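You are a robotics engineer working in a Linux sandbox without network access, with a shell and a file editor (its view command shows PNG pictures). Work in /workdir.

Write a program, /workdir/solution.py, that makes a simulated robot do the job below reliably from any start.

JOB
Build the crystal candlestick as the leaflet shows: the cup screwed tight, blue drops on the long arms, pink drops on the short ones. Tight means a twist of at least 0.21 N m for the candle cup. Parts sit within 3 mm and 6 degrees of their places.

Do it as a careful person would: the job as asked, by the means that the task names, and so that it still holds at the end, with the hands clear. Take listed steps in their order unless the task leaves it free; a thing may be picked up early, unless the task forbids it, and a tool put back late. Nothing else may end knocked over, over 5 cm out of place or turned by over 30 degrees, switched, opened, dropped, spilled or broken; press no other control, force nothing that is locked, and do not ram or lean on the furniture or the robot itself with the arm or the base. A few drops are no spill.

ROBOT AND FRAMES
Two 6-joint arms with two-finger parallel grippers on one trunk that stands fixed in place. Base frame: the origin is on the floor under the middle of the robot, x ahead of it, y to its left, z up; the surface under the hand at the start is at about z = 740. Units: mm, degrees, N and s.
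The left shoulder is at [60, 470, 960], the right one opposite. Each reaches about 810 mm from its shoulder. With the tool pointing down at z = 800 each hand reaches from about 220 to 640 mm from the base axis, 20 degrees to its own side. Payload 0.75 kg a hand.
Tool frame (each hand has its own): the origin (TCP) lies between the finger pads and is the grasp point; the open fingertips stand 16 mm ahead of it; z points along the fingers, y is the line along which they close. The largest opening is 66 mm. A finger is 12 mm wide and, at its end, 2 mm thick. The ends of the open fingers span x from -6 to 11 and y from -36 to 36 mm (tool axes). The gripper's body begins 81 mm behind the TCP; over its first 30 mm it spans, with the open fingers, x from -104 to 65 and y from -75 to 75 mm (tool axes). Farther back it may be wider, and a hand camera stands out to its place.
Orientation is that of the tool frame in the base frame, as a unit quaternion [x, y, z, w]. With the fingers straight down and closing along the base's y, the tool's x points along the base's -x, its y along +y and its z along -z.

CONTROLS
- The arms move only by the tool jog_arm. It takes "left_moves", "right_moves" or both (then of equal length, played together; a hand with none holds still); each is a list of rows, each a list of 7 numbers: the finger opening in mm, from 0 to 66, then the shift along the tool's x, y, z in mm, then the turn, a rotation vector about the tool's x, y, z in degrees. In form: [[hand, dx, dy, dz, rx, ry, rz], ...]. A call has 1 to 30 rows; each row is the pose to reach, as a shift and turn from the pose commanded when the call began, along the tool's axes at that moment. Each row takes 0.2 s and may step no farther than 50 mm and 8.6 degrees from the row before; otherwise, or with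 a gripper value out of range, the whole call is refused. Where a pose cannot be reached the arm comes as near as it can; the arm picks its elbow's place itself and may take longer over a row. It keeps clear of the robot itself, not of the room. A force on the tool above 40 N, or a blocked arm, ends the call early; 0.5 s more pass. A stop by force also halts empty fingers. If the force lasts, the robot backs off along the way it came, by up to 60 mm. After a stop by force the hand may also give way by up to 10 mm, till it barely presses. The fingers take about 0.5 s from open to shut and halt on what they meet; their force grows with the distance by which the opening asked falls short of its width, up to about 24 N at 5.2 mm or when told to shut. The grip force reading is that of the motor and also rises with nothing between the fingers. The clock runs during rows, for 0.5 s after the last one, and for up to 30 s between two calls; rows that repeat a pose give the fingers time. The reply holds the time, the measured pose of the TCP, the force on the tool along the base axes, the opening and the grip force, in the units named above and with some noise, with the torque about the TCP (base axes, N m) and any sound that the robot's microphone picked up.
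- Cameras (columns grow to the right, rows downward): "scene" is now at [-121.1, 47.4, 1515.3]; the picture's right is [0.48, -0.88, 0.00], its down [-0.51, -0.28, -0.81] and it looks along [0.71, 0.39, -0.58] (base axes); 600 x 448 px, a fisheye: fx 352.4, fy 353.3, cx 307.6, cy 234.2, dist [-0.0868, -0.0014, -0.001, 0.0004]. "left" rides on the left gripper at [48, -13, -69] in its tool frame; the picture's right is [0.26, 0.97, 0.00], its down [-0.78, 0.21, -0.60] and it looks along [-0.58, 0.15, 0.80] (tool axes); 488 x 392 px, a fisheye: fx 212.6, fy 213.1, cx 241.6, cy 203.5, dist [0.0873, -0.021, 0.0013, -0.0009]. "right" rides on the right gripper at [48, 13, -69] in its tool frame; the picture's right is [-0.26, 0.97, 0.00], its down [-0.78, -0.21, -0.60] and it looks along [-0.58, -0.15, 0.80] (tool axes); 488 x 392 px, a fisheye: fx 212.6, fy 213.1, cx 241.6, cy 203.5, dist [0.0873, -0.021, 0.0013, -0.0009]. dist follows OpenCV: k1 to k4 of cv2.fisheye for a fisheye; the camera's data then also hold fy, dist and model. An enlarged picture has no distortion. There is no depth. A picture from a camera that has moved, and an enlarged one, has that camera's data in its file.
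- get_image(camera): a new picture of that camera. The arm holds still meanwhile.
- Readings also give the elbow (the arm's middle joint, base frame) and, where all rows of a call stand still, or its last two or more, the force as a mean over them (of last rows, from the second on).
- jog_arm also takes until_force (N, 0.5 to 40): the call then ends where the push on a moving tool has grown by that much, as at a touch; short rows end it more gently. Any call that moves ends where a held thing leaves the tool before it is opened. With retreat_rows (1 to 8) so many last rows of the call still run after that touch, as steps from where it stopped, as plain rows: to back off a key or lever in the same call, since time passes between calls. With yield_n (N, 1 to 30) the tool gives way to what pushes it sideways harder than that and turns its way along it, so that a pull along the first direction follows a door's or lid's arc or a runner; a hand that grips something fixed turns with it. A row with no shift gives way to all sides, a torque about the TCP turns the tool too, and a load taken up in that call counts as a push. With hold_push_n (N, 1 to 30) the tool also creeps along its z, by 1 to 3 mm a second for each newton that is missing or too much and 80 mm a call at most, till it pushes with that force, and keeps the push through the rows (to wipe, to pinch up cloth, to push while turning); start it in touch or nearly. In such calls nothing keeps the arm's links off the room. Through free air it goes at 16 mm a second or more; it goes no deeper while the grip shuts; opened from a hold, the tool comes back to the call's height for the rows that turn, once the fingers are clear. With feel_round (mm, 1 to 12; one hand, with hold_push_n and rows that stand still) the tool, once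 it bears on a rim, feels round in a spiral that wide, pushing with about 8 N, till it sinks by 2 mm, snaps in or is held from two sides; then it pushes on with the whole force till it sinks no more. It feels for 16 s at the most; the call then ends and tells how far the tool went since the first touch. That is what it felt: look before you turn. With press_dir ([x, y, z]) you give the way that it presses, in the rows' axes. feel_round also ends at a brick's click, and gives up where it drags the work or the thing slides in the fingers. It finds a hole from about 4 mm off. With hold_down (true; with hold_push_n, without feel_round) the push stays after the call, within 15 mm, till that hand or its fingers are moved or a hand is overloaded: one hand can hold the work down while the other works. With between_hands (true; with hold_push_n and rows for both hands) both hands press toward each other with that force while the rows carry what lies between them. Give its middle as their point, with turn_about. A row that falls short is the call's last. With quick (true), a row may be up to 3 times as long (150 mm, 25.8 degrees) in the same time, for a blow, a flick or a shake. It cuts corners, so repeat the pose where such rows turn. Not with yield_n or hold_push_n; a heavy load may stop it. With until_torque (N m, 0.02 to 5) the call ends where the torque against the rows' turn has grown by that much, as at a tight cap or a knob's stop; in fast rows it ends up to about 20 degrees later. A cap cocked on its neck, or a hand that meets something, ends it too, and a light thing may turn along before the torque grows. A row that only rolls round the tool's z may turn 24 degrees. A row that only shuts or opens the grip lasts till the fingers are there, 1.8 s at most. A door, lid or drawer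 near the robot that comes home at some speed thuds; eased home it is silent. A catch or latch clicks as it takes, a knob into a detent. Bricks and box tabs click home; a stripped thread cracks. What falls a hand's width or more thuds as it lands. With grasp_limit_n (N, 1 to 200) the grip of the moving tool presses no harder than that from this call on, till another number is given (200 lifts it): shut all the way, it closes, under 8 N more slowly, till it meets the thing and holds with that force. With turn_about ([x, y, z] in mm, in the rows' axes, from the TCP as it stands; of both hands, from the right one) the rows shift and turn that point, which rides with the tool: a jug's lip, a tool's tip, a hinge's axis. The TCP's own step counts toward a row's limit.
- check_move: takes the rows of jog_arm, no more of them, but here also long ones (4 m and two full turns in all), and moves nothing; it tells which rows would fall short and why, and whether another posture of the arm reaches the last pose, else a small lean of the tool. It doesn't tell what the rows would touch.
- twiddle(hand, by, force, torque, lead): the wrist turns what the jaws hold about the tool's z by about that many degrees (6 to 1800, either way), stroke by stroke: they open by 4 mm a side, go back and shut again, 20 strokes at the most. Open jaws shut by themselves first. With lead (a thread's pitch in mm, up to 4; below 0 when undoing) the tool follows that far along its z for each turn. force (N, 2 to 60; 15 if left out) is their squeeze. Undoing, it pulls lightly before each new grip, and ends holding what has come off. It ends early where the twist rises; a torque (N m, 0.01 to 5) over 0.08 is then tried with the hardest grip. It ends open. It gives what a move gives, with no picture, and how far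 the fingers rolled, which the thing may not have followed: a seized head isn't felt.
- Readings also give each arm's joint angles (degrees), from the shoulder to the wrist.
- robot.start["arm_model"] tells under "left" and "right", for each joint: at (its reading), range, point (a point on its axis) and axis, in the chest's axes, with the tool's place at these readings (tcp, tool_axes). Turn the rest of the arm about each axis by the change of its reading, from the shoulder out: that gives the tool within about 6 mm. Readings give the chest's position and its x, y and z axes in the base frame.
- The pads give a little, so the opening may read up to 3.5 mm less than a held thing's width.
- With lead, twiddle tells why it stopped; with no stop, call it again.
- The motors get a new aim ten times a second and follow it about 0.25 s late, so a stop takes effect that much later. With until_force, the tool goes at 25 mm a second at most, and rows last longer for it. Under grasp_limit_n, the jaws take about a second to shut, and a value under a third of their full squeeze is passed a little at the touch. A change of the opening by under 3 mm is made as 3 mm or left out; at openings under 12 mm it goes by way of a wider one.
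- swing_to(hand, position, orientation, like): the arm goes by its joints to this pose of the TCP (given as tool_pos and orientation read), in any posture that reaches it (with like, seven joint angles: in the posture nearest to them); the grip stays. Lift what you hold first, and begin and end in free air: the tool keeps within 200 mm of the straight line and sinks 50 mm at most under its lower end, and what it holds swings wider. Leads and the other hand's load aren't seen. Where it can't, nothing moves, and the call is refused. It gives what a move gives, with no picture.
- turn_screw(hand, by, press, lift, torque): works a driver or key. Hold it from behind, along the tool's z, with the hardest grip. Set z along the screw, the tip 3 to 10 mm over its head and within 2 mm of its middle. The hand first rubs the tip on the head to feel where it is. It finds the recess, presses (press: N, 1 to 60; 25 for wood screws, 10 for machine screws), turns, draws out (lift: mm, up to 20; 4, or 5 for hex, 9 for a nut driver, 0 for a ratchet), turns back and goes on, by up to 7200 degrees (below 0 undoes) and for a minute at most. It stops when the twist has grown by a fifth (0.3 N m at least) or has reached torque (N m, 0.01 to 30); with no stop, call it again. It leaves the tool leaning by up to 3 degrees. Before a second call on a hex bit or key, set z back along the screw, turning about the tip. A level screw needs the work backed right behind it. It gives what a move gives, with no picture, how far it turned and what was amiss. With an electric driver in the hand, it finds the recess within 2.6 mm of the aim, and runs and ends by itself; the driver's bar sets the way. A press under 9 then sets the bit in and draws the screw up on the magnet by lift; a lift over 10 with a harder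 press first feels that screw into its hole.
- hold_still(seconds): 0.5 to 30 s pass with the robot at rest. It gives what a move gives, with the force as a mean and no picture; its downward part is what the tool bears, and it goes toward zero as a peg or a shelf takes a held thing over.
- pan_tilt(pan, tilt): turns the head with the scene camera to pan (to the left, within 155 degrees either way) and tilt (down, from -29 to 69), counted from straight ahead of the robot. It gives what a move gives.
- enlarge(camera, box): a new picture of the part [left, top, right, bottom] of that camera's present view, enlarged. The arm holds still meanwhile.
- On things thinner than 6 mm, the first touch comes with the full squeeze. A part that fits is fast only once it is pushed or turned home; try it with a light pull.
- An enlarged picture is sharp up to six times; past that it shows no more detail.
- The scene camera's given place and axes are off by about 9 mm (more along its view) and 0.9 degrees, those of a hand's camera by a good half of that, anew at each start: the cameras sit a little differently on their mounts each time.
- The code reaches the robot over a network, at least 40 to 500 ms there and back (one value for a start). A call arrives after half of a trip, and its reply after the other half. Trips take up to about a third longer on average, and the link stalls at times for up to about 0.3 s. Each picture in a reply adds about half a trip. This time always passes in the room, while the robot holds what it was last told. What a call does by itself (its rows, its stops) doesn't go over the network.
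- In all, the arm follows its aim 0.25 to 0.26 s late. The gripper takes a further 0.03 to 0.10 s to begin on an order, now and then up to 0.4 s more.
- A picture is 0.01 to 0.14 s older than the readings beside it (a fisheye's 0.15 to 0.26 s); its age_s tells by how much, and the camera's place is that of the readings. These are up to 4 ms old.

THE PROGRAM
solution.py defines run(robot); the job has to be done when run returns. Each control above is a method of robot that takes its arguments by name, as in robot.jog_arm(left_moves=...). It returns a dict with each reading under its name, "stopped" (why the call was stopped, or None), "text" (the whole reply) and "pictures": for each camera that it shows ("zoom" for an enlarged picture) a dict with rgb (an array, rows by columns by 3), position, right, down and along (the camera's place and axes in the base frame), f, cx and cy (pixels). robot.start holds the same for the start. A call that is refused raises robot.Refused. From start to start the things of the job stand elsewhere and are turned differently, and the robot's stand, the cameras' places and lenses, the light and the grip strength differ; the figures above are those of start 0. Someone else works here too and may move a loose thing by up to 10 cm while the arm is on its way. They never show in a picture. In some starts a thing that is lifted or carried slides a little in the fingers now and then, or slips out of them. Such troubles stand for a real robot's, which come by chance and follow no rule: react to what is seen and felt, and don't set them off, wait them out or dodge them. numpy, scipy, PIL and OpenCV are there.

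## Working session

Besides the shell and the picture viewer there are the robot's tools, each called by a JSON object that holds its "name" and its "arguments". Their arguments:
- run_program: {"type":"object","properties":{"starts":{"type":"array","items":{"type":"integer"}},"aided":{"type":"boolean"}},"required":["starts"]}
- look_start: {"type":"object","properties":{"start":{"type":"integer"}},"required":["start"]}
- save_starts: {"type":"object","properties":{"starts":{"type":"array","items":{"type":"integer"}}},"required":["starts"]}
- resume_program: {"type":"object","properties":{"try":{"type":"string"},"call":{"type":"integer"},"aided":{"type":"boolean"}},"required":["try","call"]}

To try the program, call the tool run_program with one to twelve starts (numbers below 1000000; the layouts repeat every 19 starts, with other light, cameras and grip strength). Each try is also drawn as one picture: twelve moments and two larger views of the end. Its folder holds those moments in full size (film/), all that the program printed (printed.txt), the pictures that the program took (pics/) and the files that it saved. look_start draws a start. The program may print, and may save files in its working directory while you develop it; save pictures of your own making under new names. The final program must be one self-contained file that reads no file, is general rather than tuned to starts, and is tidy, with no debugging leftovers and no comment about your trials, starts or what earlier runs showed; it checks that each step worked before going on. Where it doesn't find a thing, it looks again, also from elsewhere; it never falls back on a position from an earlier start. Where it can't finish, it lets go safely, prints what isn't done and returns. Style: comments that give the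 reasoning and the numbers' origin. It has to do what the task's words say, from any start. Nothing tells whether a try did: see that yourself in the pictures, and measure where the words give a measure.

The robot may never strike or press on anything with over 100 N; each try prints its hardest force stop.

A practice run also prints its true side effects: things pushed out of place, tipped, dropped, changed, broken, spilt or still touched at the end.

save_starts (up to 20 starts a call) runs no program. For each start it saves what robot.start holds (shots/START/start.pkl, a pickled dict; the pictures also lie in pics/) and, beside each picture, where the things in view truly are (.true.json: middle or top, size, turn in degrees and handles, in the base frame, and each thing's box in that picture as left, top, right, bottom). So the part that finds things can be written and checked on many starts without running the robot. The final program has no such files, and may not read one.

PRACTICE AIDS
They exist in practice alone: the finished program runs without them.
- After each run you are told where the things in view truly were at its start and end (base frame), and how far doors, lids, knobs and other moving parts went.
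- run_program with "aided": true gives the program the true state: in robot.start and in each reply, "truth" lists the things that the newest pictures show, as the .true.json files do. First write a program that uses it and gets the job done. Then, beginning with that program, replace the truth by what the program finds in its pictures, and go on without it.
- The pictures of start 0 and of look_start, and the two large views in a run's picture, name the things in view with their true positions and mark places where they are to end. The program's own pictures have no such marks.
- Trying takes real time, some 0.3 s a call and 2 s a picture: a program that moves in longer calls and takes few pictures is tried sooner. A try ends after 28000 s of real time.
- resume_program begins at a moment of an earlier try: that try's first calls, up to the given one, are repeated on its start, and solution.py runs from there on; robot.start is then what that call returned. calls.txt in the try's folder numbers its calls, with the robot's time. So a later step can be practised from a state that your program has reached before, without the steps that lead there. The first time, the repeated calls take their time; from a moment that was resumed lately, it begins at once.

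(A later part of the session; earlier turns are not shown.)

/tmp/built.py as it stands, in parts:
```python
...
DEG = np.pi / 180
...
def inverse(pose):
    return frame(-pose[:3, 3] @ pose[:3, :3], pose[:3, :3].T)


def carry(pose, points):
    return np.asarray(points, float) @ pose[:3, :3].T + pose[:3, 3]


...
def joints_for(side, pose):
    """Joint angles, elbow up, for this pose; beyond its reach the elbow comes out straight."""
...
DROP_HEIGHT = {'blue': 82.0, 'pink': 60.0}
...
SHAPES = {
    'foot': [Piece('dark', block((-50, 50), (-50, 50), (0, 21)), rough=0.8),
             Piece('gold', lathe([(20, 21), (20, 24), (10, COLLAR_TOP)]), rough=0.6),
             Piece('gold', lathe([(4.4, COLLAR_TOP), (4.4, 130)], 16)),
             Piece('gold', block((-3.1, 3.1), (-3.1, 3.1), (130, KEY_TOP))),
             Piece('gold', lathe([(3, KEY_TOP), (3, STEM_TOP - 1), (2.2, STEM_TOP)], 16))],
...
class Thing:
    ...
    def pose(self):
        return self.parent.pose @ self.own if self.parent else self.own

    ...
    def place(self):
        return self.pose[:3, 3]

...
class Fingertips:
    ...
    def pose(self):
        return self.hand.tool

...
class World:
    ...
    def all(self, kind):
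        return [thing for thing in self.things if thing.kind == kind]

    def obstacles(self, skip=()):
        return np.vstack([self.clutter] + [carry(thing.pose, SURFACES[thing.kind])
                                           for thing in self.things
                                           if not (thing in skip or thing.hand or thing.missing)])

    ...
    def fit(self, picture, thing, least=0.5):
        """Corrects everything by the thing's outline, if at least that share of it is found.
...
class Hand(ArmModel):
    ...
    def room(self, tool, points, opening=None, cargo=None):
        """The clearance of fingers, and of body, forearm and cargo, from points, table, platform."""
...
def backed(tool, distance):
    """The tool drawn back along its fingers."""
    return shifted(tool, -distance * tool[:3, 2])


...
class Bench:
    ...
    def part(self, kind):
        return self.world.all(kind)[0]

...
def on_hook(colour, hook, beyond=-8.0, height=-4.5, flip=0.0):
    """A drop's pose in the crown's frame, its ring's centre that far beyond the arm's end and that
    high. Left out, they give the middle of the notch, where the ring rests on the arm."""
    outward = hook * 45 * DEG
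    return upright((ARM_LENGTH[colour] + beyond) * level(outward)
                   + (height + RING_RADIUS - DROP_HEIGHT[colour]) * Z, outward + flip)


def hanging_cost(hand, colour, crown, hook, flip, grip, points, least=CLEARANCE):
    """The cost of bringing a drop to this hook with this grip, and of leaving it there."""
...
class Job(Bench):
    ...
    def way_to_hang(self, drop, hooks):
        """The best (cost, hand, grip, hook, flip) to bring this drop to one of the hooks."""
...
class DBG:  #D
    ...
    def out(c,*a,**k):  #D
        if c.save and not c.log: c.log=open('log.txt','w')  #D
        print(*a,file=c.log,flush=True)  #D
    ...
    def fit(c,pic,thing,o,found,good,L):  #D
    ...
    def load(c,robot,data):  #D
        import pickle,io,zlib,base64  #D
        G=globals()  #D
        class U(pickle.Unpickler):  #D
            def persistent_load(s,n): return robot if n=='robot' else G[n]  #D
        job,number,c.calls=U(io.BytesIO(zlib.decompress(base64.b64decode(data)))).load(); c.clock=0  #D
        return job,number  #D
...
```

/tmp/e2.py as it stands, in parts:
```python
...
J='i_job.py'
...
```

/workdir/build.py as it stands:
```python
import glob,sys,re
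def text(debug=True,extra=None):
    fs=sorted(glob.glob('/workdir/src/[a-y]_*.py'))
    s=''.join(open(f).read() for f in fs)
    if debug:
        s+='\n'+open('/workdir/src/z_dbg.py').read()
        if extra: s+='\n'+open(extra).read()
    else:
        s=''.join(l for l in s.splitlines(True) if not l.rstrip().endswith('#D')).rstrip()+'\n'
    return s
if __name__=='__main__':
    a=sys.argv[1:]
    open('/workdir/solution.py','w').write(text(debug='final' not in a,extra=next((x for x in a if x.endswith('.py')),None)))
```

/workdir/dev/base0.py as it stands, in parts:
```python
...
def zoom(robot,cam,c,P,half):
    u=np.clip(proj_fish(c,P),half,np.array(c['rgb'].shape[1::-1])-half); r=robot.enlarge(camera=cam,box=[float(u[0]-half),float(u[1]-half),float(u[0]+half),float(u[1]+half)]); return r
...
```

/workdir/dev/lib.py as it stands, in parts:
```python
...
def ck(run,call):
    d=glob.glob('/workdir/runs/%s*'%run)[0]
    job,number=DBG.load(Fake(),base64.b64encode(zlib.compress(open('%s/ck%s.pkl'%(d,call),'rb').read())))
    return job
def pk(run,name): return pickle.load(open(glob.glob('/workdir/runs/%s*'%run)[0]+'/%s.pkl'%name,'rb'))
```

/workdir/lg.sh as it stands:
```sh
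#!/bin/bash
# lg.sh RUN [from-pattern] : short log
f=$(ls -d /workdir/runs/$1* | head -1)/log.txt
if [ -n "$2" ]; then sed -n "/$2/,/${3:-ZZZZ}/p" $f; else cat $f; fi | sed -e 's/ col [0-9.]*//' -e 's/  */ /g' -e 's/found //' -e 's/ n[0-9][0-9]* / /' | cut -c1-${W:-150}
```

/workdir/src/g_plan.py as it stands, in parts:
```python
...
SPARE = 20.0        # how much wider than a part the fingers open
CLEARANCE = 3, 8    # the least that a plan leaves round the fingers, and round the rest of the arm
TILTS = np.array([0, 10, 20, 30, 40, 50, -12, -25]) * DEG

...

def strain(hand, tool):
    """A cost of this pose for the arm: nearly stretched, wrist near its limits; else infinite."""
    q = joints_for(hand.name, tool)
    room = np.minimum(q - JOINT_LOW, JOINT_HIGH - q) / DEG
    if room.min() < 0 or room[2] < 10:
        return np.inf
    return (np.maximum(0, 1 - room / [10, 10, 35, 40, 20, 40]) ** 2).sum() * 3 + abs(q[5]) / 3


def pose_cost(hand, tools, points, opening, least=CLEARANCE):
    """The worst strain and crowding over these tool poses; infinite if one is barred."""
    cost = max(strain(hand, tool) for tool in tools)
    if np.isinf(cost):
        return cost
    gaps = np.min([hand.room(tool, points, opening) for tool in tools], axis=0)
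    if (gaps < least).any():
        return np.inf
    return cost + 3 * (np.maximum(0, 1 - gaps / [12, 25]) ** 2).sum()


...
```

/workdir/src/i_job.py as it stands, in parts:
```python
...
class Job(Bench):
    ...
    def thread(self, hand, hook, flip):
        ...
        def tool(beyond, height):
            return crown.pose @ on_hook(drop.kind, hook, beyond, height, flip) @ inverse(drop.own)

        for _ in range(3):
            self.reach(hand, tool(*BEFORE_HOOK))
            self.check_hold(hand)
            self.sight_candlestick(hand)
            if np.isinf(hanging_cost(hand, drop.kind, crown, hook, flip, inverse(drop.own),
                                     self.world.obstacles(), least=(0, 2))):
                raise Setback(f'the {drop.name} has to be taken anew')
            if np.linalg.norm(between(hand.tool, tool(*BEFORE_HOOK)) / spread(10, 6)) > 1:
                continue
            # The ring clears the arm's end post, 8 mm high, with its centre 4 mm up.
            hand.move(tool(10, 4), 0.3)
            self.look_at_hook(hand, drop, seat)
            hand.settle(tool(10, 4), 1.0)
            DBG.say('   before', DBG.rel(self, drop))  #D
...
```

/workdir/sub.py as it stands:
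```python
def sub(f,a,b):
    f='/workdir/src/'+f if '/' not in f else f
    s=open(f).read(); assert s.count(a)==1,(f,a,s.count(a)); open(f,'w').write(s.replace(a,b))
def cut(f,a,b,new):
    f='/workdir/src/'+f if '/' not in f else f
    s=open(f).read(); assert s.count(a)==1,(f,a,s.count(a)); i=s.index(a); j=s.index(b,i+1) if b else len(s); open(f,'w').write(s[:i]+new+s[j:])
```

```bash
cd /workdir && python3 - <<'E'
import sys; sys.path.insert(0,'dev')
from lib import *
job=ck('023_start9',456); DBG.quiet=2
F={f['n']:f for f in pk('023_start9','fits')}
drops=[d for d in job.world.all('pink') if not d.built_in]; drop=min(drops,key=lambda d:d.place[0])
c,hand,grip,hook,flip=job.way_to_hang(drop,[3]); P=job.world.obstacles([drop])
g=inverse(F[170]['pose'])@F[170]['tool']
class C: pose=F[171]['pose']
print(hanging_cost(hand,'pink',C,hook,flip,g,P))
for G in (grip,g):
  t=backed(C.pose@on_hook('pink',hook,-8,-4,flip)@G,45); print(hand.room(t,P,34),joints_for('right',t)/DEG)
print(job.part('crown').pose,C.pose)
E
```

```text
inf
(np.float64(27.033160296773076), np.float64(60.0)) [66.01 53.49 30.84  0.13 95.44 -2.23]
(np.float64(25.28241092811311), np.float64(60.0)) [ 65.69  57.23  23.96   0.82 100.14  -3.17]
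[[ -0.4   -0.92   0.   312.17]
 [  0.92  -0.4   -0.01 106.82]
 [  0.    -0.     1.   869.84]
 [  0.     0.     0.     1.  ]] [[ -0.39  -0.92   0.   313.7 ]
 [  0.92  -0.39  -0.   106.75]
 [  0.    -0.     1.   869.85]
 [  0.     0.     0.     1.  ]]
```

```bash
cd /workdir && python3 - <<'E'
from sub import *
f='src/g_plan.py'
sub(f,"CLEARANCE = 3, 8    # the least that a plan leaves round the fingers, and round the rest of the arm\n",
"""# The least that a plan leaves: mm round the fingers, mm round the rest of the arm, and degrees of
# the elbow's range. Once under way, the barest will do.
CLEARANCE, BAREST = (3, 8, 10), (0, 2, 2)
""")
sub(f,"def strain(hand, tool):","def strain(hand, tool, elbow_room):")
sub(f,"room[2] < 10:","room[2] < elbow_room:")
sub(f,"(np.maximum(0, 1 - room / [10, 10, 35, 40, 20, 40]) ** 2).sum() * 3 + abs(q[5]) / 3","np.maximum(0, 1 - room / [10, 10, 35, 40, 20, 40]) ** 2 @ [3, 3, 5, 3, 3, 3] + abs(q[5]) / 3")
sub(f,"cost = max(strain(hand, tool) for tool in tools)","cost = max(strain(hand, tool, least[2]) for tool in tools)")
sub(f,"if (gaps < least).any():","if (gaps < least[:2]).any():")
sub('src/i_job.py',"self.world.obstacles(), least=(0, 2))):","self.world.obstacles(), BAREST)):")
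E
python3 build.py; cat dev/t6.py
```

```text
exec(open('/workdir/dev/lib.py').read())
S=pickle.load(open('/workdir/shots/0/start.pkl','rb'))
class R: start=S
def layout(n):
    W=World(); H=[Hand(R,W,s) for s in SIDES]; W.arms=dict(zip(SIDES,H))
    TT=true_things(n)
    for k,T in TT:
        if k=='holder':
            c=min((t for t in TT if t[0] in DROP_HEIGHT),key=lambda t:np.linalg.norm(t[1][:2,3]-T[:2,3]))[0]; W.all(c+' holder')[0].put(T,STANDING)
        elif k not in DROP_HEIGHT: W.all(k)[0].put(T,STANDING)
    back=max(T[0,3] for k,T in TT)+45; x,y=GRID[...,0],GRID[...,1]; table=(x>back-440)&(x>220)&(x<back)&(y>-400)&(y<480)
    slope=(x>=back)&(x<back+170)&(abs(y)<440); W.clutter=(GRID+(10+1.6*(x-back))[...,None]*Z)[::3,::4][slope[::3,::4]]
    return W,H,table
if __name__=='__main__':
  for n in range(19):
    W,H,table=layout(n); t0=time.time()
    print(n,end=' foot %s '%W.all('foot')[0].place[:2]); site,way=building_site(W,table); o='     '
    for t in way:
        p=spare_places(W,table,t,site); o+=' %s->%s'%(t.kind,p[0][:2] if p else 'NONE')
        if p: t.put(upright(p[0]),STANDING)
    W.all('foot')[0].put(upright(site),STANDING)
    for t in W.things:
        if t.kind in GRIPS and t.kind not in DROP_HEIGHT:
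            w=sorted(ways_to_take(H,t),key=lambda w:w[0]); o+=' %s:'%t.kind[:5]+('%s%.0f/%.1f'%(w[0][1].name[0],w[0][3]/DEG,w[0][0]) if w else 'NONE')
    print(o,'%.1fs'%(time.time()-t0))
```

{"name": "run_program", "arguments": {"starts": [18,3,5,6,8,10,11,12], "aided": true}}

```text
start 18: the program crashed; ended at 8 s after 6 calls; force stops 0; side effects: none; picture: runs/024_start18/film.png
truly, at the start (base frame, mm): candlestick foot middle [493.0, 2.0, 817.0], turned -87.0 degrees; round stem bead middle [605.0, -110.0, 761.0], turned 88.0 degrees; long stem bead middle [433.0, -105.0, 768.0], turned 133.0 degrees; hook crown middle [509.0, 197.0, 748.0], turned -81.0 degrees; candle middle [379.0, 164.0, 775.0], turned 98.0 degrees; long prism drop middle [464.0, -199.0, 789.0], turned 10.0 degrees; long prism drop middle [510.0, -191.0, 789.0], turned 10.0 degrees; long prism drop middle [555.0, -184.0, 789.0], turned 10.0 degrees; long prism drop middle [600.0, -176.0, 789.0], turned 10.0 degrees; short prism drop middle [340.0, -302.0, 778.0], turned 13.0 degrees; short prism drop middle [385.0, -292.0, 778.0], turned 13.0 degrees; short prism drop middle [430.0, -282.0, 778.0], turned 13.0 degrees; short prism drop middle [475.0, -271.0, 778.0], turned 13.0 degrees; candle cup middle [585.0, 62.0, 755.0], turned 152.0 degrees; drop holder middle [407.0, -287.0, 753.0], turned -77.0 degrees; drop holder middle [532.0, -187.0, 753.0], turned -80.0 degrees
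truly, at the end (base frame, mm): candlestick foot middle [493.0, 2.0, 817.0], turned -87.0 degrees; round stem bead middle [605.0, -110.0, 761.0], turned 88.0 degrees; long stem bead middle [433.0, -105.0, 768.0], turned 133.0 degrees; hook crown middle [509.0, 197.0, 748.0], turned -81.0 degrees; candle middle [379.0, 164.0, 775.0], turned 98.0 degrees; long prism drop middle [464.0, -199.0, 789.0], turned 10.0 degrees; long prism drop middle [510.0, -191.0, 789.0], turned 10.0 degrees; long prism drop middle [555.0, -184.0, 789.0], turned 10.0 degrees; long prism drop middle [600.0, -176.0, 789.0], turned 10.0 degrees; short prism drop middle [340.0, -302.0, 778.0], turned 13.0 degrees; short prism drop middle [385.0, -292.0, 778.0], turned 13.0 degrees; short prism drop middle [430.0, -282.0, 778.0], turned 13.0 degrees; short prism drop middle [475.0, -271.0, 778.0], turned 13.0 degrees; candle cup middle [585.0, 62.0, 755.0], turned 152.0 degrees; drop holder middle [407.0, -287.0, 753.0], turned -77.0 degrees
Traceback (most recent call last):
  File "solution.py", line 2073, in run
    Job(robot).build()
    ~~~~~~~~~~~~~~~~^^
  File "solution.py", line 2061, in build
    if not self.attempt(name, step):
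           ~~~~~~~~~~~~^^^^^^^^^^^^
  File "solution.py", line 2045, in attempt
    action()
    ~~~~~~^^
  File "solution.py", line 1459, in find_all
    self.calibrate(hand)
    ~~~~~~~~~~~~~~^^^^^^
  File "solution.py", line 1471, in calibrate
    views = ([tool for spot in spots for tool in viewpoints(hand, spot + 40 * Z, 190)]
                                                 ~~~~~~~~~~^^^^^^^^^^^^^^^^^^^^^^^^^^
  File "solution.py", line 1331, in viewpoints
    return [tool for tool in tools if pose_cost(hand, [tool], points, OPEN, (35, 40)) < 4]
                                      ~~~~~~~~~^^^^^^^^^^^^^^^^^^^^^^^^^^^^^^^^^^^^^^
  File "solution.py", line 1266, in pose_cost
    cost = max(strain(hand, tool, least[2]) for tool in tools)
  File "solution.py", line 1266, in <genexpr>
    cost = max(strain(hand, tool, least[2]) for tool in tools)
                                  ~~~~~^^^
IndexError: tuple index out of range

start 3: the program crashed; ended at 8 s after 6 calls; force stops 0; side effects: none; picture: runs/024_start3/film.png
truly, at the start (base frame, mm): candlestick foot middle [469.0, 10.0, 817.0], turned -93.0 degrees; round stem bead middle [582.0, -11.0, 761.0], turned -121.0 degrees; long stem bead middle [499.0, -339.0, 768.0], turned 83.0 degrees; hook crown middle [463.0, 250.0, 748.0], turned 167.0 degrees; candle middle [346.0, -32.0, 775.0], turned 165.0 degrees; long prism drop middle [314.0, -106.0, 789.0], turned -10.0 degrees; long prism drop middle [359.0, -114.0, 789.0], turned -10.0 degrees; long prism drop middle [405.0, -122.0, 789.0], turned -10.0 degrees; long prism drop middle [450.0, -130.0, 789.0], turned -10.0 degrees; short prism drop middle [427.0, -209.0, 778.0], turned -8.0 degrees; short prism drop middle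 [473.0, -216.0, 778.0], turned -8.0 degrees; short prism drop middle [519.0, -222.0, 778.0], turned -8.0 degrees; short prism drop middle [564.0, -229.0, 778.0], turned -8.0 degrees; candle cup middle [599.0, -98.0, 755.0], turned -108.0 degrees; drop holder middle [382.0, -118.0, 753.0], turned -100.0 degrees; drop holder middle [496.0, -219.0, 753.0], turned -98.0 degrees
truly, at the end (base frame, mm): candlestick foot middle [469.0, 10.0, 817.0], turned -93.0 degrees; round stem bead middle [582.0, -11.0, 761.0], turned -121.0 degrees; long stem bead middle [499.0, -339.0, 768.0], turned 83.0 degrees; hook crown middle [463.0, 250.0, 748.0], turned 167.0 degrees; candle middle [346.0, -32.0, 775.0], turned 165.0 degrees; long prism drop middle [314.0, -106.0, 789.0], turned -10.0 degrees; long prism drop middle [359.0, -114.0, 789.0], turned -10.0 degrees; long prism drop middle [405.0, -122.0, 789.0], turned -10.0 degrees; long prism drop middle [450.0, -130.0, 789.0], turned -10.0 degrees; short prism drop middle [427.0, -209.0, 778.0], turned -8.0 degrees; short prism drop middle [473.0, -216.0, 778.0], turned -8.0 degrees; short prism drop middle [519.0, -222.0, 778.0], turned -8.0 degrees; short prism drop middle [564.0, -229.0, 778.0], turned -8.0 degrees; candle cup middle [599.0, -98.0, 755.0], turned -108.0 degrees; drop holder middle [496.0, -219.0, 753.0], turned -98.0 degrees
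Traceback (most recent call last):
  File "solution.py", line 2073, in run
    Job(robot).build()
    ~~~~~~~~~~~~~~~~^^
  File "solution.py", line 2061, in build
    if not self.attempt(name, step):
           ~~~~~~~~~~~~^^^^^^^^^^^^
  File "solution.py", line 2045, in attempt
    action()
    ~~~~~~^^
  File "solution.py", line 1459, in find_all
    self.calibrate(hand)
    ~~~~~~~~~~~~~~^^^^^^
  File "solution.py", line 1471, in calibrate
    views = ([tool for spot in spots for tool in viewpoints(hand, spot + 40 * Z, 190)]
                                                 ~~~~~~~~~~^^^^^^^^^^^^^^^^^^^^^^^^^^
  File "solution.py", line 1331, in viewpoints
    return [tool for tool in tools if pose_cost(hand, [tool], points, OPEN, (35, 40)) < 4]
                                      ~~~~~~~~~^^^^^^^^^^^^^^^^^^^^^^^^^^^^^^^^^^^^^^
  File "solution.py", line 1266, in pose_cost
    cost = max(strain(hand, tool, least[2]) for tool in tools)
  File "solution.py", line 1266, in <genexpr>
    cost = max(strain(hand, tool, least[2]) for tool in tools)
                                  ~~~~~^^^
IndexError: tuple index out of range

start 5: the program crashed; ended at 5 s after 6 calls; force stops 0; side effects: none; picture: runs/024_start5/film.png
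truly, at the start (base frame, mm): candlestick foot middle [550.0, 22.0, 817.0], turned 178.0 degrees; round stem bead middle [314.0, 107.0, 761.0], turned 152.0 degrees; long stem bead middle [572.0, -76.0, 768.0], turned -78.0 degrees; hook crown middle [465.0, 279.0, 748.0], turned 156.0 degrees; candle middle [355.0, -187.0, 775.0], turned 172.0 degrees; long prism drop middle [305.0, -111.0, 789.0], turned 28.0 degrees; long prism drop middle [346.0, -90.0, 789.0], turned 28.0 degrees; long prism drop middle [387.0, -68.0, 789.0], turned 28.0 degrees; long prism drop middle [427.0, -47.0, 789.0], turned 28.0 degrees; short prism drop middle [431.0, -284.0, 778.0], turned 22.0 degrees; short prism drop middle [473.0, -266.0, 778.0], turned 22.0 degrees; short prism drop middle [516.0, -249.0, 778.0], turned 22.0 degrees; short prism drop middle [558.0, -232.0, 778.0], turned 22.0 degrees; candle cup middle [428.0, 34.0, 755.0], turned 89.0 degrees; drop holder middle [366.0, -79.0, 753.0], turned -62.0 degrees; drop holder middle [495.0, -258.0, 753.0], turned -68.0 degrees
truly, at the end (base frame, mm): candlestick foot middle [550.0, 22.0, 817.0], turned 178.0 degrees; round stem bead middle [314.0, 107.0, 761.0], turned 152.0 degrees; long stem bead middle [572.0, -76.0, 768.0], turned -78.0 degrees; hook crown middle [465.0, 279.0, 748.0], turned 156.0 degrees; candle middle [355.0, -187.0, 775.0], turned 172.0 degrees; long prism drop middle [305.0, -111.0, 789.0], turned 28.0 degrees; long prism drop middle [346.0, -90.0, 789.0], turned 28.0 degrees; long prism drop middle [387.0, -68.0, 789.0], turned 28.0 degrees; long prism drop middle [427.0, -47.0, 789.0], turned 28.0 degrees; short prism drop middle [431.0, -284.0, 778.0], turned 22.0 degrees; short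 prism drop middle [473.0, -266.0, 778.0], turned 22.0 degrees; short prism drop middle [516.0, -249.0, 778.0], turned 22.0 degrees; short prism drop middle [558.0, -232.0, 778.0], turned 22.0 degrees; candle cup middle [428.0, 34.0, 755.0], turned 89.0 degrees; drop holder middle [495.0, -258.0, 753.0], turned -68.0 degrees
Traceback (most recent call last):
  File "solution.py", line 2073, in run
    Job(robot).build()
    ~~~~~~~~~~~~~~~~^^
  File "solution.py", line 2061, in build
    if not self.attempt(name, step):
           ~~~~~~~~~~~~^^^^^^^^^^^^
  File "solution.py", line 2045, in attempt
    action()
    ~~~~~~^^
  File "solution.py", line 1459, in find_all
    self.calibrate(hand)
    ~~~~~~~~~~~~~~^^^^^^
  File "solution.py", line 1471, in calibrate
    views = ([tool for spot in spots for tool in viewpoints(hand, spot + 40 * Z, 190)]
                                                 ~~~~~~~~~~^^^^^^^^^^^^^^^^^^^^^^^^^^
  File "solution.py", line 1331, in viewpoints
    return [tool for tool in tools if pose_cost(hand, [tool], points, OPEN, (35, 40)) < 4]
                                      ~~~~~~~~~^^^^^^^^^^^^^^^^^^^^^^^^^^^^^^^^^^^^^^
  File "solution.py", line 1266, in pose_cost
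    cost = max(strain(hand, tool, least[2]) for tool in tools)
  File "solution.py", line 1266, in <genexpr>
    cost = max(strain(hand, tool, least[2]) for tool in tools)
                                  ~~~~~^^^
IndexError: tuple index out of range

start 6: the program crashed; ended at 5 s after 6 calls; force stops 0; side effects: none; picture: runs/024_start6/film.png
truly, at the start (base frame, mm): candlestick foot middle [444.0, 65.0, 817.0], turned 82.0 degrees; round stem bead middle [317.0, 161.0, 761.0], turned 4.0 degrees; long stem bead middle [294.0, -294.0, 768.0], turned -91.0 degrees; hook crown middle [505.0, 289.0, 748.0], turned -67.0 degrees; candle middle [455.0, -36.0, 775.0], turned -22.0 degrees; long prism drop middle [330.0, -128.0, 789.0], turned 9.0 degrees; long prism drop middle [375.0, -121.0, 789.0], turned 9.0 degrees; long prism drop middle [421.0, -115.0, 789.0], turned 9.0 degrees; long prism drop middle [466.0, -108.0, 789.0], turned 9.0 degrees; short prism drop middle [367.0, -206.0, 778.0], turned -11.0 degrees; short prism drop middle [412.0, -215.0, 778.0], turned -11.0 degrees; short prism drop middle [457.0, -224.0, 778.0], turned -11.0 degrees; short prism drop middle [502.0, -233.0, 778.0], turned -11.0 degrees; candle cup middle [290.0, -21.0, 755.0], turned -50.0 degrees; drop holder middle [435.0, -219.0, 753.0], turned -101.0 degrees; drop holder middle [398.0, -118.0, 753.0], turned -81.0 degrees
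truly, at the end (base frame, mm): candlestick foot middle [444.0, 65.0, 817.0], turned 82.0 degrees; round stem bead middle [317.0, 161.0, 761.0], turned 4.0 degrees; long stem bead middle [294.0, -294.0, 768.0], turned -91.0 degrees; hook crown middle [505.0, 289.0, 748.0], turned -67.0 degrees; candle middle [455.0, -36.0, 775.0], turned -22.0 degrees; long prism drop middle [330.0, -128.0, 789.0], turned 9.0 degrees; long prism drop middle [375.0, -121.0, 789.0], turned 9.0 degrees; long prism drop middle [421.0, -115.0, 789.0], turned 9.0 degrees; long prism drop middle [466.0, -108.0, 789.0], turned 9.0 degrees; short prism drop middle [367.0, -206.0, 778.0], turned -11.0 degrees; short prism drop middle [412.0, -215.0, 778.0], turned -11.0 degrees; short prism drop middle [457.0, -224.0, 778.0], turned -11.0 degrees; short prism drop middle [502.0, -233.0, 778.0], turned -11.0 degrees; candle cup middle [290.0, -21.0, 755.0], turned -50.0 degrees; drop holder middle [435.0, -219.0, 753.0], turned -101.0 degrees
Traceback (most recent call last):
  File "solution.py", line 2073, in run
    Job(robot).build()
    ~~~~~~~~~~~~~~~~^^
  File "solution.py", line 2061, in build
    if not self.attempt(name, step):
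           ~~~~~~~~~~~~^^^^^^^^^^^^
  File "solution.py", line 2045, in attempt
    action()
    ~~~~~~^^
  File "solution.py", line 1459, in find_all
    self.calibrate(hand)
    ~~~~~~~~~~~~~~^^^^^^
  File "solution.py", line 1471, in calibrate
    views = ([tool for spot in spots for tool in viewpoints(hand, spot + 40 * Z, 190)]
                                                 ~~~~~~~~~~^^^^^^^^^^^^^^^^^^^^^^^^^^
  File "solution.py", line 1331, in viewpoints
    return [tool for tool in tools if pose_cost(hand, [tool], points, OPEN, (35, 40)) < 4]
                                      ~~~~~~~~~^^^^^^^^^^^^^^^^^^^^^^^^^^^^^^^^^^^^^^
  File "solution.py", line 1266, in pose_cost
    cost = max(strain(hand, tool, least[2]) for tool in tools)
  File "solution.py", line 1266, in <genexpr>
    cost = max(strain(hand, tool, least[2]) for tool in tools)
                                  ~~~~~^^^
IndexError: tuple index out of range

start 8: the program crashed; ended at 9 s after 6 calls; force stops 0; side effects: none; picture: runs/024_start8/film.png
truly, at the start (base frame, mm): candlestick foot middle [399.0, 54.0, 817.0], turned 1.0 degrees; round stem bead middle [397.0, 224.0, 761.0], turned -103.0 degrees; long stem bead middle [527.0, 25.0, 768.0], turned -26.0 degrees; hook crown middle [562.0, 246.0, 748.0], turned 82.0 degrees; candle middle [611.0, 93.0, 775.0], turned 73.0 degrees; long prism drop middle [503.0, -92.0, 789.0], turned -2.0 degrees; long prism drop middle [549.0, -93.0, 789.0], turned -2.0 degrees; long prism drop middle [595.0, -95.0, 789.0], turned -2.0 degrees; long prism drop middle [641.0, -97.0, 789.0], turned -2.0 degrees; short prism drop middle [309.0, -233.0, 778.0], turned -17.0 degrees; short prism drop middle [353.0, -246.0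, 778.0], turned -17.0 degrees; short prism drop middle [397.0, -260.0, 778.0], turned -17.0 degrees; short prism drop middle [441.0, -273.0, 778.0], turned -17.0 degrees; candle cup middle [324.0, -145.0, 755.0], turned 102.0 degrees; drop holder middle [375.0, -253.0, 753.0], turned -107.0 degrees; drop holder middle [572.0, -94.0, 753.0], turned -92.0 degrees
truly, at the end (base frame, mm): candlestick foot middle [399.0, 54.0, 817.0], turned 1.0 degrees; round stem bead middle [397.0, 224.0, 761.0], turned -103.0 degrees; long stem bead middle [527.0, 25.0, 768.0], turned -26.0 degrees; hook crown middle [562.0, 246.0, 748.0], turned 82.0 degrees; candle middle [611.0, 93.0, 775.0], turned 73.0 degrees; long prism drop middle [503.0, -92.0, 789.0], turned -2.0 degrees; long prism drop middle [549.0, -93.0, 789.0], turned -2.0 degrees; long prism drop middle [595.0, -95.0, 789.0], turned -2.0 degrees; long prism drop middle [641.0, -97.0, 789.0], turned -2.0 degrees; short prism drop middle [309.0, -233.0, 778.0], turned -17.0 degrees; short prism drop middle [353.0, -246.0, 778.0], turned -17.0 degrees; short prism drop middle [397.0, -260.0, 778.0], turned -17.0 degrees; short prism drop middle [441.0, -273.0, 778.0], turned -17.0 degrees; candle cup middle [324.0, -145.0, 755.0], turned 102.0 degrees; drop holder middle [375.0, -253.0, 753.0], turned -107.0 degrees
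Traceback (most recent call last):
  File "solution.py", line 2073, in run
    Job(robot).build()
    ~~~~~~~~~~~~~~~~^^
  File "solution.py", line 2061, in build
    if not self.attempt(name, step):
           ~~~~~~~~~~~~^^^^^^^^^^^^
  File "solution.py", line 2045, in attempt
    action()
    ~~~~~~^^
  File "solution.py", line 1459, in find_all
    self.calibrate(hand)
    ~~~~~~~~~~~~~~^^^^^^
  File "solution.py", line 1471, in calibrate
    views = ([tool for spot in spots for tool in viewpoints(hand, spot + 40 * Z, 190)]
                                                 ~~~~~~~~~~^^^^^^^^^^^^^^^^^^^^^^^^^^
  File "solution.py", line 1331, in viewpoints
    return [tool for tool in tools if pose_cost(hand, [tool], points, OPEN, (35, 40)) < 4]
                                      ~~~~~~~~~^^^^^^^^^^^^^^^^^^^^^^^^^^^^^^^^^^^^^^
  File "solution.py", line 1266, in pose_cost
    cost = max(strain(hand, tool, least[2]) for tool in tools)
  File "solution.py", line 1266, in <genexpr>
    cost = max(strain(hand, tool, least[2]) for tool in tools)
                                  ~~~~~^^^
IndexError: tuple index out of range

start 10: the program crashed; ended at 5 s after 6 calls; force stops 0; side effects: none; picture: runs/024_start10/film.png
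truly, at the start (base frame, mm): candlestick foot middle [544.0, 20.0, 817.0], turned -164.0 degrees; round stem bead middle [318.0, 161.0, 761.0], turned -98.0 degrees; long stem bead middle [350.0, 7.0, 768.0], turned -18.0 degrees; hook crown middle [477.0, 246.0, 748.0], turned 89.0 degrees; candle middle [586.0, -289.0, 775.0], turned -93.0 degrees; long prism drop middle [404.0, -104.0, 789.0], turned 5.0 degrees; long prism drop middle [450.0, -100.0, 789.0], turned 5.0 degrees; long prism drop middle [496.0, -95.0, 789.0], turned 5.0 degrees; long prism drop middle [541.0, -91.0, 789.0], turned 5.0 degrees; short prism drop middle [436.0, -180.0, 778.0], turned 0.0 degrees; short prism drop middle [482.0, -180.0, 778.0], turned 0.0 degrees; short prism drop middle [528.0, -181.0, 778.0], turned 0.0 degrees; short prism drop middle [574.0, -181.0, 778.0], turned 0.0 degrees; candle cup middle [347.0, -199.0, 755.0], turned 46.0 degrees; drop holder middle [505.0, -180.0, 753.0], turned -90.0 degrees; drop holder middle [473.0, -97.0, 753.0], turned -85.0 degrees
truly, at the end (base frame, mm): candlestick foot middle [544.0, 20.0, 817.0], turned -164.0 degrees; round stem bead middle [318.0, 161.0, 761.0], turned -98.0 degrees; long stem bead middle [350.0, 7.0, 768.0], turned -18.0 degrees; hook crown middle [477.0, 246.0, 748.0], turned 89.0 degrees; candle middle [586.0, -289.0, 775.0], turned -93.0 degrees; long prism drop middle [404.0, -104.0, 789.0], turned 5.0 degrees; long prism drop middle [450.0, -100.0, 789.0], turned 5.0 degrees; long prism drop middle [496.0, -95.0, 789.0], turned 5.0 degrees; long prism drop middle [541.0, -91.0, 789.0], turned 5.0 degrees; short prism drop middle [436.0, -180.0, 778.0], turned 0.0 degrees; short prism drop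 middle [482.0, -180.0, 778.0], turned 0.0 degrees; short prism drop middle [528.0, -181.0, 778.0], turned 0.0 degrees; short prism drop middle [574.0, -181.0, 778.0], turned 0.0 degrees; candle cup middle [347.0, -199.0, 755.0], turned 46.0 degrees
Traceback (most recent call last):
  File "solution.py", line 2073, in run
    Job(robot).build()
    ~~~~~~~~~~~~~~~~^^
  File "solution.py", line 2061, in build
    if not self.attempt(name, step):
           ~~~~~~~~~~~~^^^^^^^^^^^^
  File "solution.py", line 2045, in attempt
    action()
    ~~~~~~^^
  File "solution.py", line 1459, in find_all
    self.calibrate(hand)
    ~~~~~~~~~~~~~~^^^^^^
  File "solution.py", line 1471, in calibrate
    views = ([tool for spot in spots for tool in viewpoints(hand, spot + 40 * Z, 190)]
                                                 ~~~~~~~~~~^^^^^^^^^^^^^^^^^^^^^^^^^^
  File "solution.py", line 1331, in viewpoints
    return [tool for tool in tools if pose_cost(hand, [tool], points, OPEN, (35, 40)) < 4]
                                      ~~~~~~~~~^^^^^^^^^^^^^^^^^^^^^^^^^^^^^^^^^^^^^^
  File "solution.py", line 1266, in pose_cost
    cost = max(strain(hand, tool, least[2]) for tool in tools)
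  File "solution.py", line 1266, in <genexpr>
    cost = max(strain(hand, tool, least[2]) for tool in tools)
                                  ~~~~~^^^
IndexError: tuple index out of range

start 11: the program crashed; ended at 5 s after 6 calls; force stops 0; side effects: none; picture: runs/024_start11/film.png
truly, at the start (base frame, mm): candlestick foot middle [403.0, 22.0, 817.0], turned 13.0 degrees; round stem bead middle [467.0, 177.0, 761.0], turned -71.0 degrees; long stem bead middle [277.0, -224.0, 768.0], turned -116.0 degrees; hook crown middle [379.0, 375.0, 748.0], turned -102.0 degrees; candle middle [403.0, 118.0, 775.0], turned -114.0 degrees; long prism drop middle [380.0, -136.0, 789.0], turned 10.0 degrees; long prism drop middle [426.0, -127.0, 789.0], turned 10.0 degrees; long prism drop middle [471.0, -119.0, 789.0], turned 10.0 degrees; long prism drop middle [516.0, -111.0, 789.0], turned 10.0 degrees; short prism drop middle [377.0, -235.0, 778.0], turned 12.0 degrees; short prism drop middle [422.0, -226.0, 778.0], turned 12.0 degrees; short prism drop middle [467.0, -217.0, 778.0], turned 12.0 degrees; short prism drop middle [512.0, -208.0, 778.0], turned 12.0 degrees; candle cup middle [564.0, 83.0, 755.0], turned 28.0 degrees; drop holder middle [448.0, -123.0, 753.0], turned -80.0 degrees; drop holder middle [445.0, -221.0, 753.0], turned -78.0 degrees
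truly, at the end (base frame, mm): candlestick foot middle [403.0, 22.0, 817.0], turned 13.0 degrees; round stem bead middle [467.0, 177.0, 761.0], turned -71.0 degrees; long stem bead middle [277.0, -224.0, 768.0], turned -116.0 degrees; hook crown middle [379.0, 375.0, 748.0], turned -102.0 degrees; candle middle [403.0, 118.0, 775.0], turned -114.0 degrees; long prism drop middle [380.0, -136.0, 789.0], turned 10.0 degrees; long prism drop middle [426.0, -127.0, 789.0], turned 10.0 degrees; long prism drop middle [471.0, -119.0, 789.0], turned 10.0 degrees; long prism drop middle [516.0, -111.0, 789.0], turned 10.0 degrees; short prism drop middle [377.0, -235.0, 778.0], turned 12.0 degrees; short prism drop middle [422.0, -226.0, 778.0], turned 12.0 degrees; short prism drop middle [467.0, -217.0, 778.0], turned 12.0 degrees; short prism drop middle [512.0, -208.0, 778.0], turned 12.0 degrees; candle cup middle [564.0, 83.0, 755.0], turned 28.0 degrees; drop holder middle [445.0, -221.0, 753.0], turned -78.0 degrees
Traceback (most recent call last):
  File "solution.py", line 2073, in run
    Job(robot).build()
    ~~~~~~~~~~~~~~~~^^
  File "solution.py", line 2061, in build
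    if not self.attempt(name, step):
           ~~~~~~~~~~~~^^^^^^^^^^^^
  File "solution.py", line 2045, in attempt
    action()
    ~~~~~~^^
  File "solution.py", line 1459, in find_all
    self.calibrate(hand)
    ~~~~~~~~~~~~~~^^^^^^
  File "solution.py", line 1471, in calibrate
    views = ([tool for spot in spots for tool in viewpoints(hand, spot + 40 * Z, 190)]
                                                 ~~~~~~~~~~^^^^^^^^^^^^^^^^^^^^^^^^^^
  File "solution.py", line 1331, in viewpoints
    return [tool for tool in tools if pose_cost(hand, [tool], points, OPEN, (35, 40)) < 4]
                                      ~~~~~~~~~^^^^^^^^^^^^^^^^^^^^^^^^^^^^^^^^^^^^^^
  File "solution.py", line 1266, in pose_cost
    cost = max(strain(hand, tool, least[2]) for tool in tools)
  File "solution.py", line 1266, in <genexpr>
    cost = max(strain(hand, tool, least[2]) for tool in tools)
                                  ~~~~~^^^
IndexError: tuple index out of range

start 12: the program crashed; ended at 6 s after 6 calls; force stops 0; side effects: none; picture: runs/024_start12/film.png
truly, at the start (base frame, mm): candlestick foot middle [568.0, 108.0, 817.0], turned 63.0 degrees; round stem bead middle [310.0, 168.0, 761.0], turned -154.0 degrees; long stem bead middle [564.0, -90.0, 768.0], turned -115.0 degrees; hook crown middle [505.0, 340.0, 748.0], turned -165.0 degrees; candle middle [447.0, -22.0, 775.0], turned -93.0 degrees; long prism drop middle [283.0, -86.0, 789.0], turned -6.0 degrees; long prism drop middle [329.0, -91.0, 789.0], turned -6.0 degrees; long prism drop middle [375.0, -95.0, 789.0], turned -6.0 degrees; long prism drop middle [420.0, -100.0, 789.0], turned -6.0 degrees; short prism drop middle [439.0, -169.0, 778.0], turned -2.0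 degrees; short prism drop middle [485.0, -170.0, 778.0], turned -2.0 degrees; short prism drop middle [531.0, -171.0, 778.0], turned -2.0 degrees; short prism drop middle [577.0, -172.0, 778.0], turned -2.0 degrees; candle cup middle [418.0, 114.0, 755.0], turned 124.0 degrees; drop holder middle [352.0, -93.0, 753.0], turned -96.0 degrees; drop holder middle [508.0, -171.0, 753.0], turned -92.0 degrees
truly, at the end (base frame, mm): candlestick foot middle [568.0, 108.0, 817.0], turned 63.0 degrees; round stem bead middle [310.0, 168.0, 761.0], turned -154.0 degrees; long stem bead middle [564.0, -90.0, 768.0], turned -115.0 degrees; hook crown middle [505.0, 340.0, 748.0], turned -165.0 degrees; candle middle [447.0, -22.0, 775.0], turned -93.0 degrees; long prism drop middle [283.0, -86.0, 789.0], turned -6.0 degrees; long prism drop middle [329.0, -91.0, 789.0], turned -6.0 degrees; long prism drop middle [375.0, -95.0, 789.0], turned -6.0 degrees; long prism drop middle [420.0, -100.0, 789.0], turned -6.0 degrees; short prism drop middle [439.0, -169.0, 778.0], turned -2.0 degrees; short prism drop middle [485.0, -170.0, 778.0], turned -2.0 degrees; short prism drop middle [531.0, -171.0, 778.0], turned -2.0 degrees; short prism drop middle [577.0, -172.0, 778.0], turned -2.0 degrees; candle cup middle [418.0, 114.0, 755.0], turned 124.0 degrees
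Traceback (most recent call last):
  File "solution.py", line 2073, in run
    Job(robot).build()
    ~~~~~~~~~~~~~~~~^^
  File "solution.py", line 2061, in build
    if not self.attempt(name, step):
           ~~~~~~~~~~~~^^^^^^^^^^^^
  File "solution.py", line 2045, in attempt
    action()
    ~~~~~~^^
  File "solution.py", line 1459, in find_all
    self.calibrate(hand)
    ~~~~~~~~~~~~~~^^^^^^
  File "solution.py", line 1471, in calibrate
    views = ([tool for spot in spots for tool in viewpoints(hand, spot + 40 * Z, 190)]
                                                 ~~~~~~~~~~^^^^^^^^^^^^^^^^^^^^^^^^^^
  File "solution.py", line 1331, in viewpoints
    return [tool for tool in tools if pose_cost(hand, [tool], points, OPEN, (35, 40)) < 4]
                                      ~~~~~~~~~^^^^^^^^^^^^^^^^^^^^^^^^^^^^^^^^^^^^^^
  File "solution.py", line 1266, in pose_cost
    cost = max(strain(hand, tool, least[2]) for tool in tools)
  File "solution.py", line 1266, in <genexpr>
    cost = max(strain(hand, tool, least[2]) for tool in tools)
                                  ~~~~~^^^
IndexError: tuple index out of range
```

```bash
cd /workdir && python3 - <<'E'
from sub import *
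sub('src/g_plan.py',"OPEN, (35, 40)) < 4]","OPEN, (35, 40, 10)) < 4]")
E
cat resume.py; grep -n "MARK hang\|MARK screw" runs/023_start2/log.txt | head -12; python3 resume.py 023_start2 370 && python3 dev/t6.py 2>&1 | grep -v "^site" | cut -c1-200 | tail -40 | grep -i "none"
```

```text
# resume.py RUN CALL [body.py] : solution.py that loads a checkpoint; body gets `job`, `robot`, `number`
import sys,glob,zlib,base64,build,textwrap
d=glob.glob('/workdir/runs/%s*'%sys.argv[1])[0]
data=base64.b64encode(zlib.compress(open('%s/ck%s.pkl'%(d,sys.argv[2]),'rb').read())).decode()
body=open(sys.argv[3]).read() if len(sys.argv)>3 else 'job.build()\n'
open('/workdir/solution.py','w').write(build.text()+'\ndef run(robot):\n    robot=DBG.start(robot); job,number=DBG.load(robot,%r)\n'%data+textwrap.indent(body,'    '))
print(d.split('/')[-1])
163:== call 197 t 338 MARK screw the cup tight None
201:== call 268 t 500 MARK hang blue drop 1 None
223:== call 298 t 548 MARK hang blue drop 2 None
245:== call 324 t 602 MARK hang blue drop 3 None
267:== call 352 t 650 MARK hang blue drop 4 None
318:== call 395 t 730 MARK hang pink drop 1 None
340:== call 425 t 781 MARK hang pink drop 2 None
362:== call 455 t 830 MARK hang pink drop 3 None
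413:== call 500 t 920 MARK hang pink drop 4 None
023_start2
      round bead->[375. 245.] foot:l0/0.0 round:l0/0.0 long :NONE crown:l0/1.0 cup:l10/0.2 candl:r0/0.0 2.9s
      foot:l0/0.0 round:NONE long :r0/0.0 crown:l0/1.0 cup:l30/0.8 candl:l0/0.0 3.2s
```

{"name": "resume_program", "arguments": {"try": "023_start2", "call": 370, "aided": true}}

```text
start 2: the program ran to its end; ended at 1095 s after 248 calls; force stops 0; side effects: none; picture: runs/025_start2/film.png
truly, at the start (base frame, mm): candlestick foot middle [331.0, 77.0, 817.0], turned -104.0 degrees; round stem bead middle [207.0, 259.0, 761.0], turned 124.0 degrees; long stem bead middle [465.0, 127.0, 768.0], turned -99.0 degrees; hook crown middle [416.0, 412.0, 748.0], turned 162.0 degrees; candle middle [504.0, -12.0, 775.0], turned -14.0 degrees; long prism drop middle [286.0, -47.0, 789.0], turned 3.0 degrees; long prism drop middle [332.0, -45.0, 789.0], turned 3.0 degrees; long prism drop middle [378.0, -43.0, 789.0], turned 3.0 degrees; long prism drop middle [424.0, -40.0, 789.0], turned 3.0 degrees; short prism drop middle [312.0, -143.0, 778.0], turned -13.0 degrees; short prism drop middle [357.0, -153.0, 778.0], turned -13.0 degrees; short prism drop middle [401.0, -164.0, 778.0], turned -13.0 degrees; short prism drop middle [446.0, -175.0, 778.0], turned -13.0 degrees; candle cup middle [415.0, 203.0, 755.0], turned -48.0 degrees; drop holder middle [355.0, -44.0, 753.0], turned -87.0 degrees; drop holder middle [379.0, -159.0, 753.0], turned -103.0 degrees
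truly, at the end (base frame, mm): candlestick foot middle [306.0, 145.0, 817.0], turned -39.0 degrees; round stem bead middle [306.0, 146.0, 793.0], turned -7.0 degrees; long stem bead middle [307.0, 146.0, 842.0], turned -44.0 degrees; hook crown middle [306.0, 146.0, 878.0], turned 141.0 degrees; candle middle [306.0, 145.0, 934.0], turned -23.0 degrees; long prism drop middle [363.0, 100.0, 834.0], turned 140.0 degrees; long prism drop middle [247.0, 193.0, 834.0], turned -38.0 degrees; long prism drop middle [353.0, 205.0, 834.0], turned -129.0 degrees; long prism drop middle [261.0, 88.0, 834.0], turned 51.0 degrees; short prism drop middle [359.0, 152.0, 845.0], turned -174.0 degrees; short prism drop middle [300.0, 200.0, 845.0], turned -84.0 degrees; short prism drop middle [252.0, 139.0, 845.0], turned 6.0 degrees; short prism drop middle [313.0, 92.0, 845.0], turned 95.0 degrees; candle cup middle [306.0, 145.0, 901.0], turned -45.0 degrees; sample sign middle [600.0, 418.0, 757.0], turned -84.0 degrees
The candlestick is built; the cup took 0.28 N m.
```

```bash
cd /workdir && W=150 ./lg.sh 025_start2 | grep -E "released|first look|along|final (blue|pink)|threaded|SETBACK|fit#.*(blue|pink).*REJ"; W=150 ./lg.sh 025_start2 | sed -n 1,28p | grep fit
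```

```text
 threaded TRUE r-L -9.9 off -1.8 ringz 2.0 yaw 0 tilt 1/0
 first look [-0.4 1.3 0.1] 1.9
 along 0.16624532398841557 tilt 20.0
 released [-0.9 1.4 -0.1] [-1. 0.3 -0.1] 1.9 TRUE r-L -10.6 off 0.1 ringz -5.0 yaw 0 tilt 2/0
 threaded TRUE r-L -8.3 off 1.5 ringz 3.0 yaw -1 tilt 1/0
 first look [-0.2 0.7 0. ] 1.8
 along 0.46173334805843463 tilt 20.0
 released [-0.3 0.9 -0.1] [-0.3 0.3 -0.1] 2.0 TRUE r-L -8.3 off 1.5 ringz -5.0 yaw -1 tilt 2/0
 threaded TRUE r-L -6.5 off -1.6 ringz 1.0 yaw -1 tilt 1/0
 first look [ 0.6 0. -0.1] 0.7273922020064603
 along 0.33240652340131344 tilt 20.0
 released [ 0.6 -0. -0.1] [ 0.6 0.2 -0.1] 0.7718388714016212 TRUE r-L -7.0 off -0.3 ringz -5.0 yaw -1 tilt 0/0
 threaded TRUE r-L -8.7 off -1.1 ringz 5.0 yaw 0 tilt 1/0
 first look [0.4 0.9 0. ] 3.4
 along 0.4881245929012285 tilt 20.0
 released [0.4 1. 0. ] [ 0.3 -0.1 -0. ] 3.3 TRUE r-L -8.5 off 1.1 ringz -5.0 yaw 0 tilt 4/0
 threaded TRUE r-L -8.8 off -0.6 ringz 2.0 yaw -1 tilt 1/0
 first look [ 0.6 1.1 -0. ] 3.2
 along 0.48446879513335356 tilt 20.0
 released [0.7 1.2 0.1] [0.5 0.1 0. ] 3.2 TRUE r-L -8.5 off 1.4 ringz -5.0 yaw -1 tilt 4/0
 final blue TRUE r-L -11.4 off 0.9 ringz -5.0 yaw -1 tilt 1/0
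 final blue TRUE r-L -7.9 off -0.2 ringz -5.0 yaw 1 tilt 1/0
 final blue TRUE r-L -7.8 off 1.2 ringz -5.0 yaw 0 tilt 1/0
 final blue TRUE r-L -11.4 off 0.9 ringz -5.0 yaw 0 tilt 3/0
 final pink TRUE r-L -8.5 off 1.4 ringz -5.0 yaw 0 tilt 2/0
 final pink TRUE r-L -6.7 off 0.2 ringz -5.0 yaw 0 tilt 1/0
 final pink TRUE r-L -7.7 off 0.3 ringz -5.0 yaw 0 tilt 3/0
 final pink TRUE r-L -8.5 off 1.4 ringz -5.0 yaw -1 tilt 3/0
 fit#1 left blue 0.92 mah 0.2 [ 0.4 0.1 0.8 0.4 -0.3 -0.1] err [ 0. -0.4 0.1] yaw -1 tilt 0/0
 fit#2 left blue 0.90 mah 0.5 [-0.1 -0.1 0.4 0.1 0.1 -0. ] err [ 0.2 -0.5 0.1] yaw -1 tilt 0/0
 fit#3 left blue 0.84 mah 0.5 [-0.1 -0. 0.4 0.1 0.1 -0.1] err [ 0.3 -0.6 0.1] yaw -0 tilt 0/0
 fit#4 left blue 0.93 mah 0.9 [ 0.4 0.3 0.1 -0.3 -0.1 1. ] err [1.1 0. 0.6] yaw -0 tilt 1/1
 fit#5 left crown 0.92 mah 0.8 [ 0.1 1.2 1.6 -0. 0.2 0.1] err [ 0.5 -1.4 -0.3] yaw 0 tilt 0/0
 fit#6 left crown 0.84 mah 0.3 [-0.2 -0.2 -0.3 -0. -0. 0.1] err [ 0.3 -1.1 -0.3] yaw 0 tilt 0/0
 fit#7 left crown 0.91 mah 2.3 [ 0. 0.1 0.5 -0.2 0. 0.3] err [ 0.2 -1.4 -0.3] yaw 0 tilt 0/0
 fit#8 left blue 0.91 mah 0.2 [-0. 0. -0.2 0.1 -0.2 0.1] err [ 1.1 -0.5 0.2] yaw -1 tilt 0/0
 fit#9 left crown 0.90 mah 0.4 [-0. -0.3 -0.7 -0. 0. -0. ] err [ 0.3 -0.9 -0.3] yaw 0 tilt 0/0
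 fit#10 left crown 0.97 mah 1.8 [-0. -0.2 -0.1 -0.2 -0. 0.1] err [ 0.3 -0.8 -0.3] yaw 0 tilt 0/0
 fit#11 left blue 0.91 mah 0.0 [-0.1 0. -0.3 0. 0.1 -0. ] err [-0.2 0.7 0.5] yaw -0 tilt 0/0
 fit#12 left crown 0.94 mah 1.0 [ 0.1 0. -0.3 0.1 -0.1 -0.2] err [ 0.4 -0.8 -0.3] yaw 0 tilt 0/0
 fit#13 left crown 0.92 mah 0.8 [-0. 0.1 -0.5 -0. -0. -0.1] err [ 0.5 -0.6 -0.3] yaw 0 tilt 0/0
 fit#14 left blue 0.91 mah 0.8 [-1.4 0.2 -0.3 0.7 -0.3 -2. ] err [ 1. 0.3 -0. ] yaw -0 tilt 2/2
 fit#15 left crown 0.95 mah 1.1 [ 1.1 0.6 -0.5 -0.1 0. 0.1] err [ 0.9 -0.2 -0.3] yaw 0 tilt 0/0
 fit#16 left crown 0.89 mah 4.2 [ 0.4 0.1 -0.1 -0.1 -0.3 -0. ] err [ 1. 0.1 -0.3] yaw 0 tilt 0/0
```

```bash
cd /workdir && W=150 ./lg.sh 025_start2 | grep -E "fit#17 " ; cat > dev/over.py <<'E'
# over.py RUN crownfit dropfit : ring close-up with the model drawn
import sys; sys.path.insert(0,'/workdir/dev')
from lib import *
run=sys.argv[1]; F={f['n']:f for f in pk(run,'fits')}; out=[]
P=sorted(glob.glob('/workdir/runs/%s/pics/*zoom.png'%run),key=lambda p:int(p.split('/')[-1].split('_')[0]))
for n in map(int,sys.argv[2:]):
    g,f=F[n-1],F[n]; p=P[f['pic']-1-(F[max(F)]['pic']>len(P))*0]; im=cv2.imread(p); J=json.load(open(p[:-4]+'.json')); S=3
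    big=cv2.resize((255*(im/255*1.5).clip(0,1)**.7).astype(np.uint8),None,fx=S,fy=S,interpolation=cv2.INTER_CUBIC)
    def px(V,c): c=carry(V,c); return (np.array([J['cx'],J['cy']])+J['f']*c[:,:2]/np.maximum(c[:,2:],5)+.5)*S-.5
    for fit,col in((g,(0,255,0)),(f,(0,0,255))):
        for p in SHAPES[fit['kind']]: cv2.polylines(big,[cv2.convexHull(px(inverse(f['eye'])@fit['pose'],p.corners).round().astype(np.int32))],True,col,1,cv2.LINE_AA)
    c=px(inverse(f['eye'])@f['pose'],[[0,0,DROP_HEIGHT[f['kind']]-15]])[0].astype(int); big=np.pad(big,((400,400),(400,400),(0,0)))
    out.append(big[c[1]+100:c[1]+700,c[0]+130:c[0]+670])
cv2.imwrite('/tmp/m.png',np.hstack(out))
E
python3 dev/over.py 025_start2 14 17
```

```text
 fit#17 left blue 0.99 mah 1.1 [-0.4 0. 0.1 0. -0.2 -0.1] err [ 1.8 0.5 -0.2] yaw -1 tilt 2/2
```

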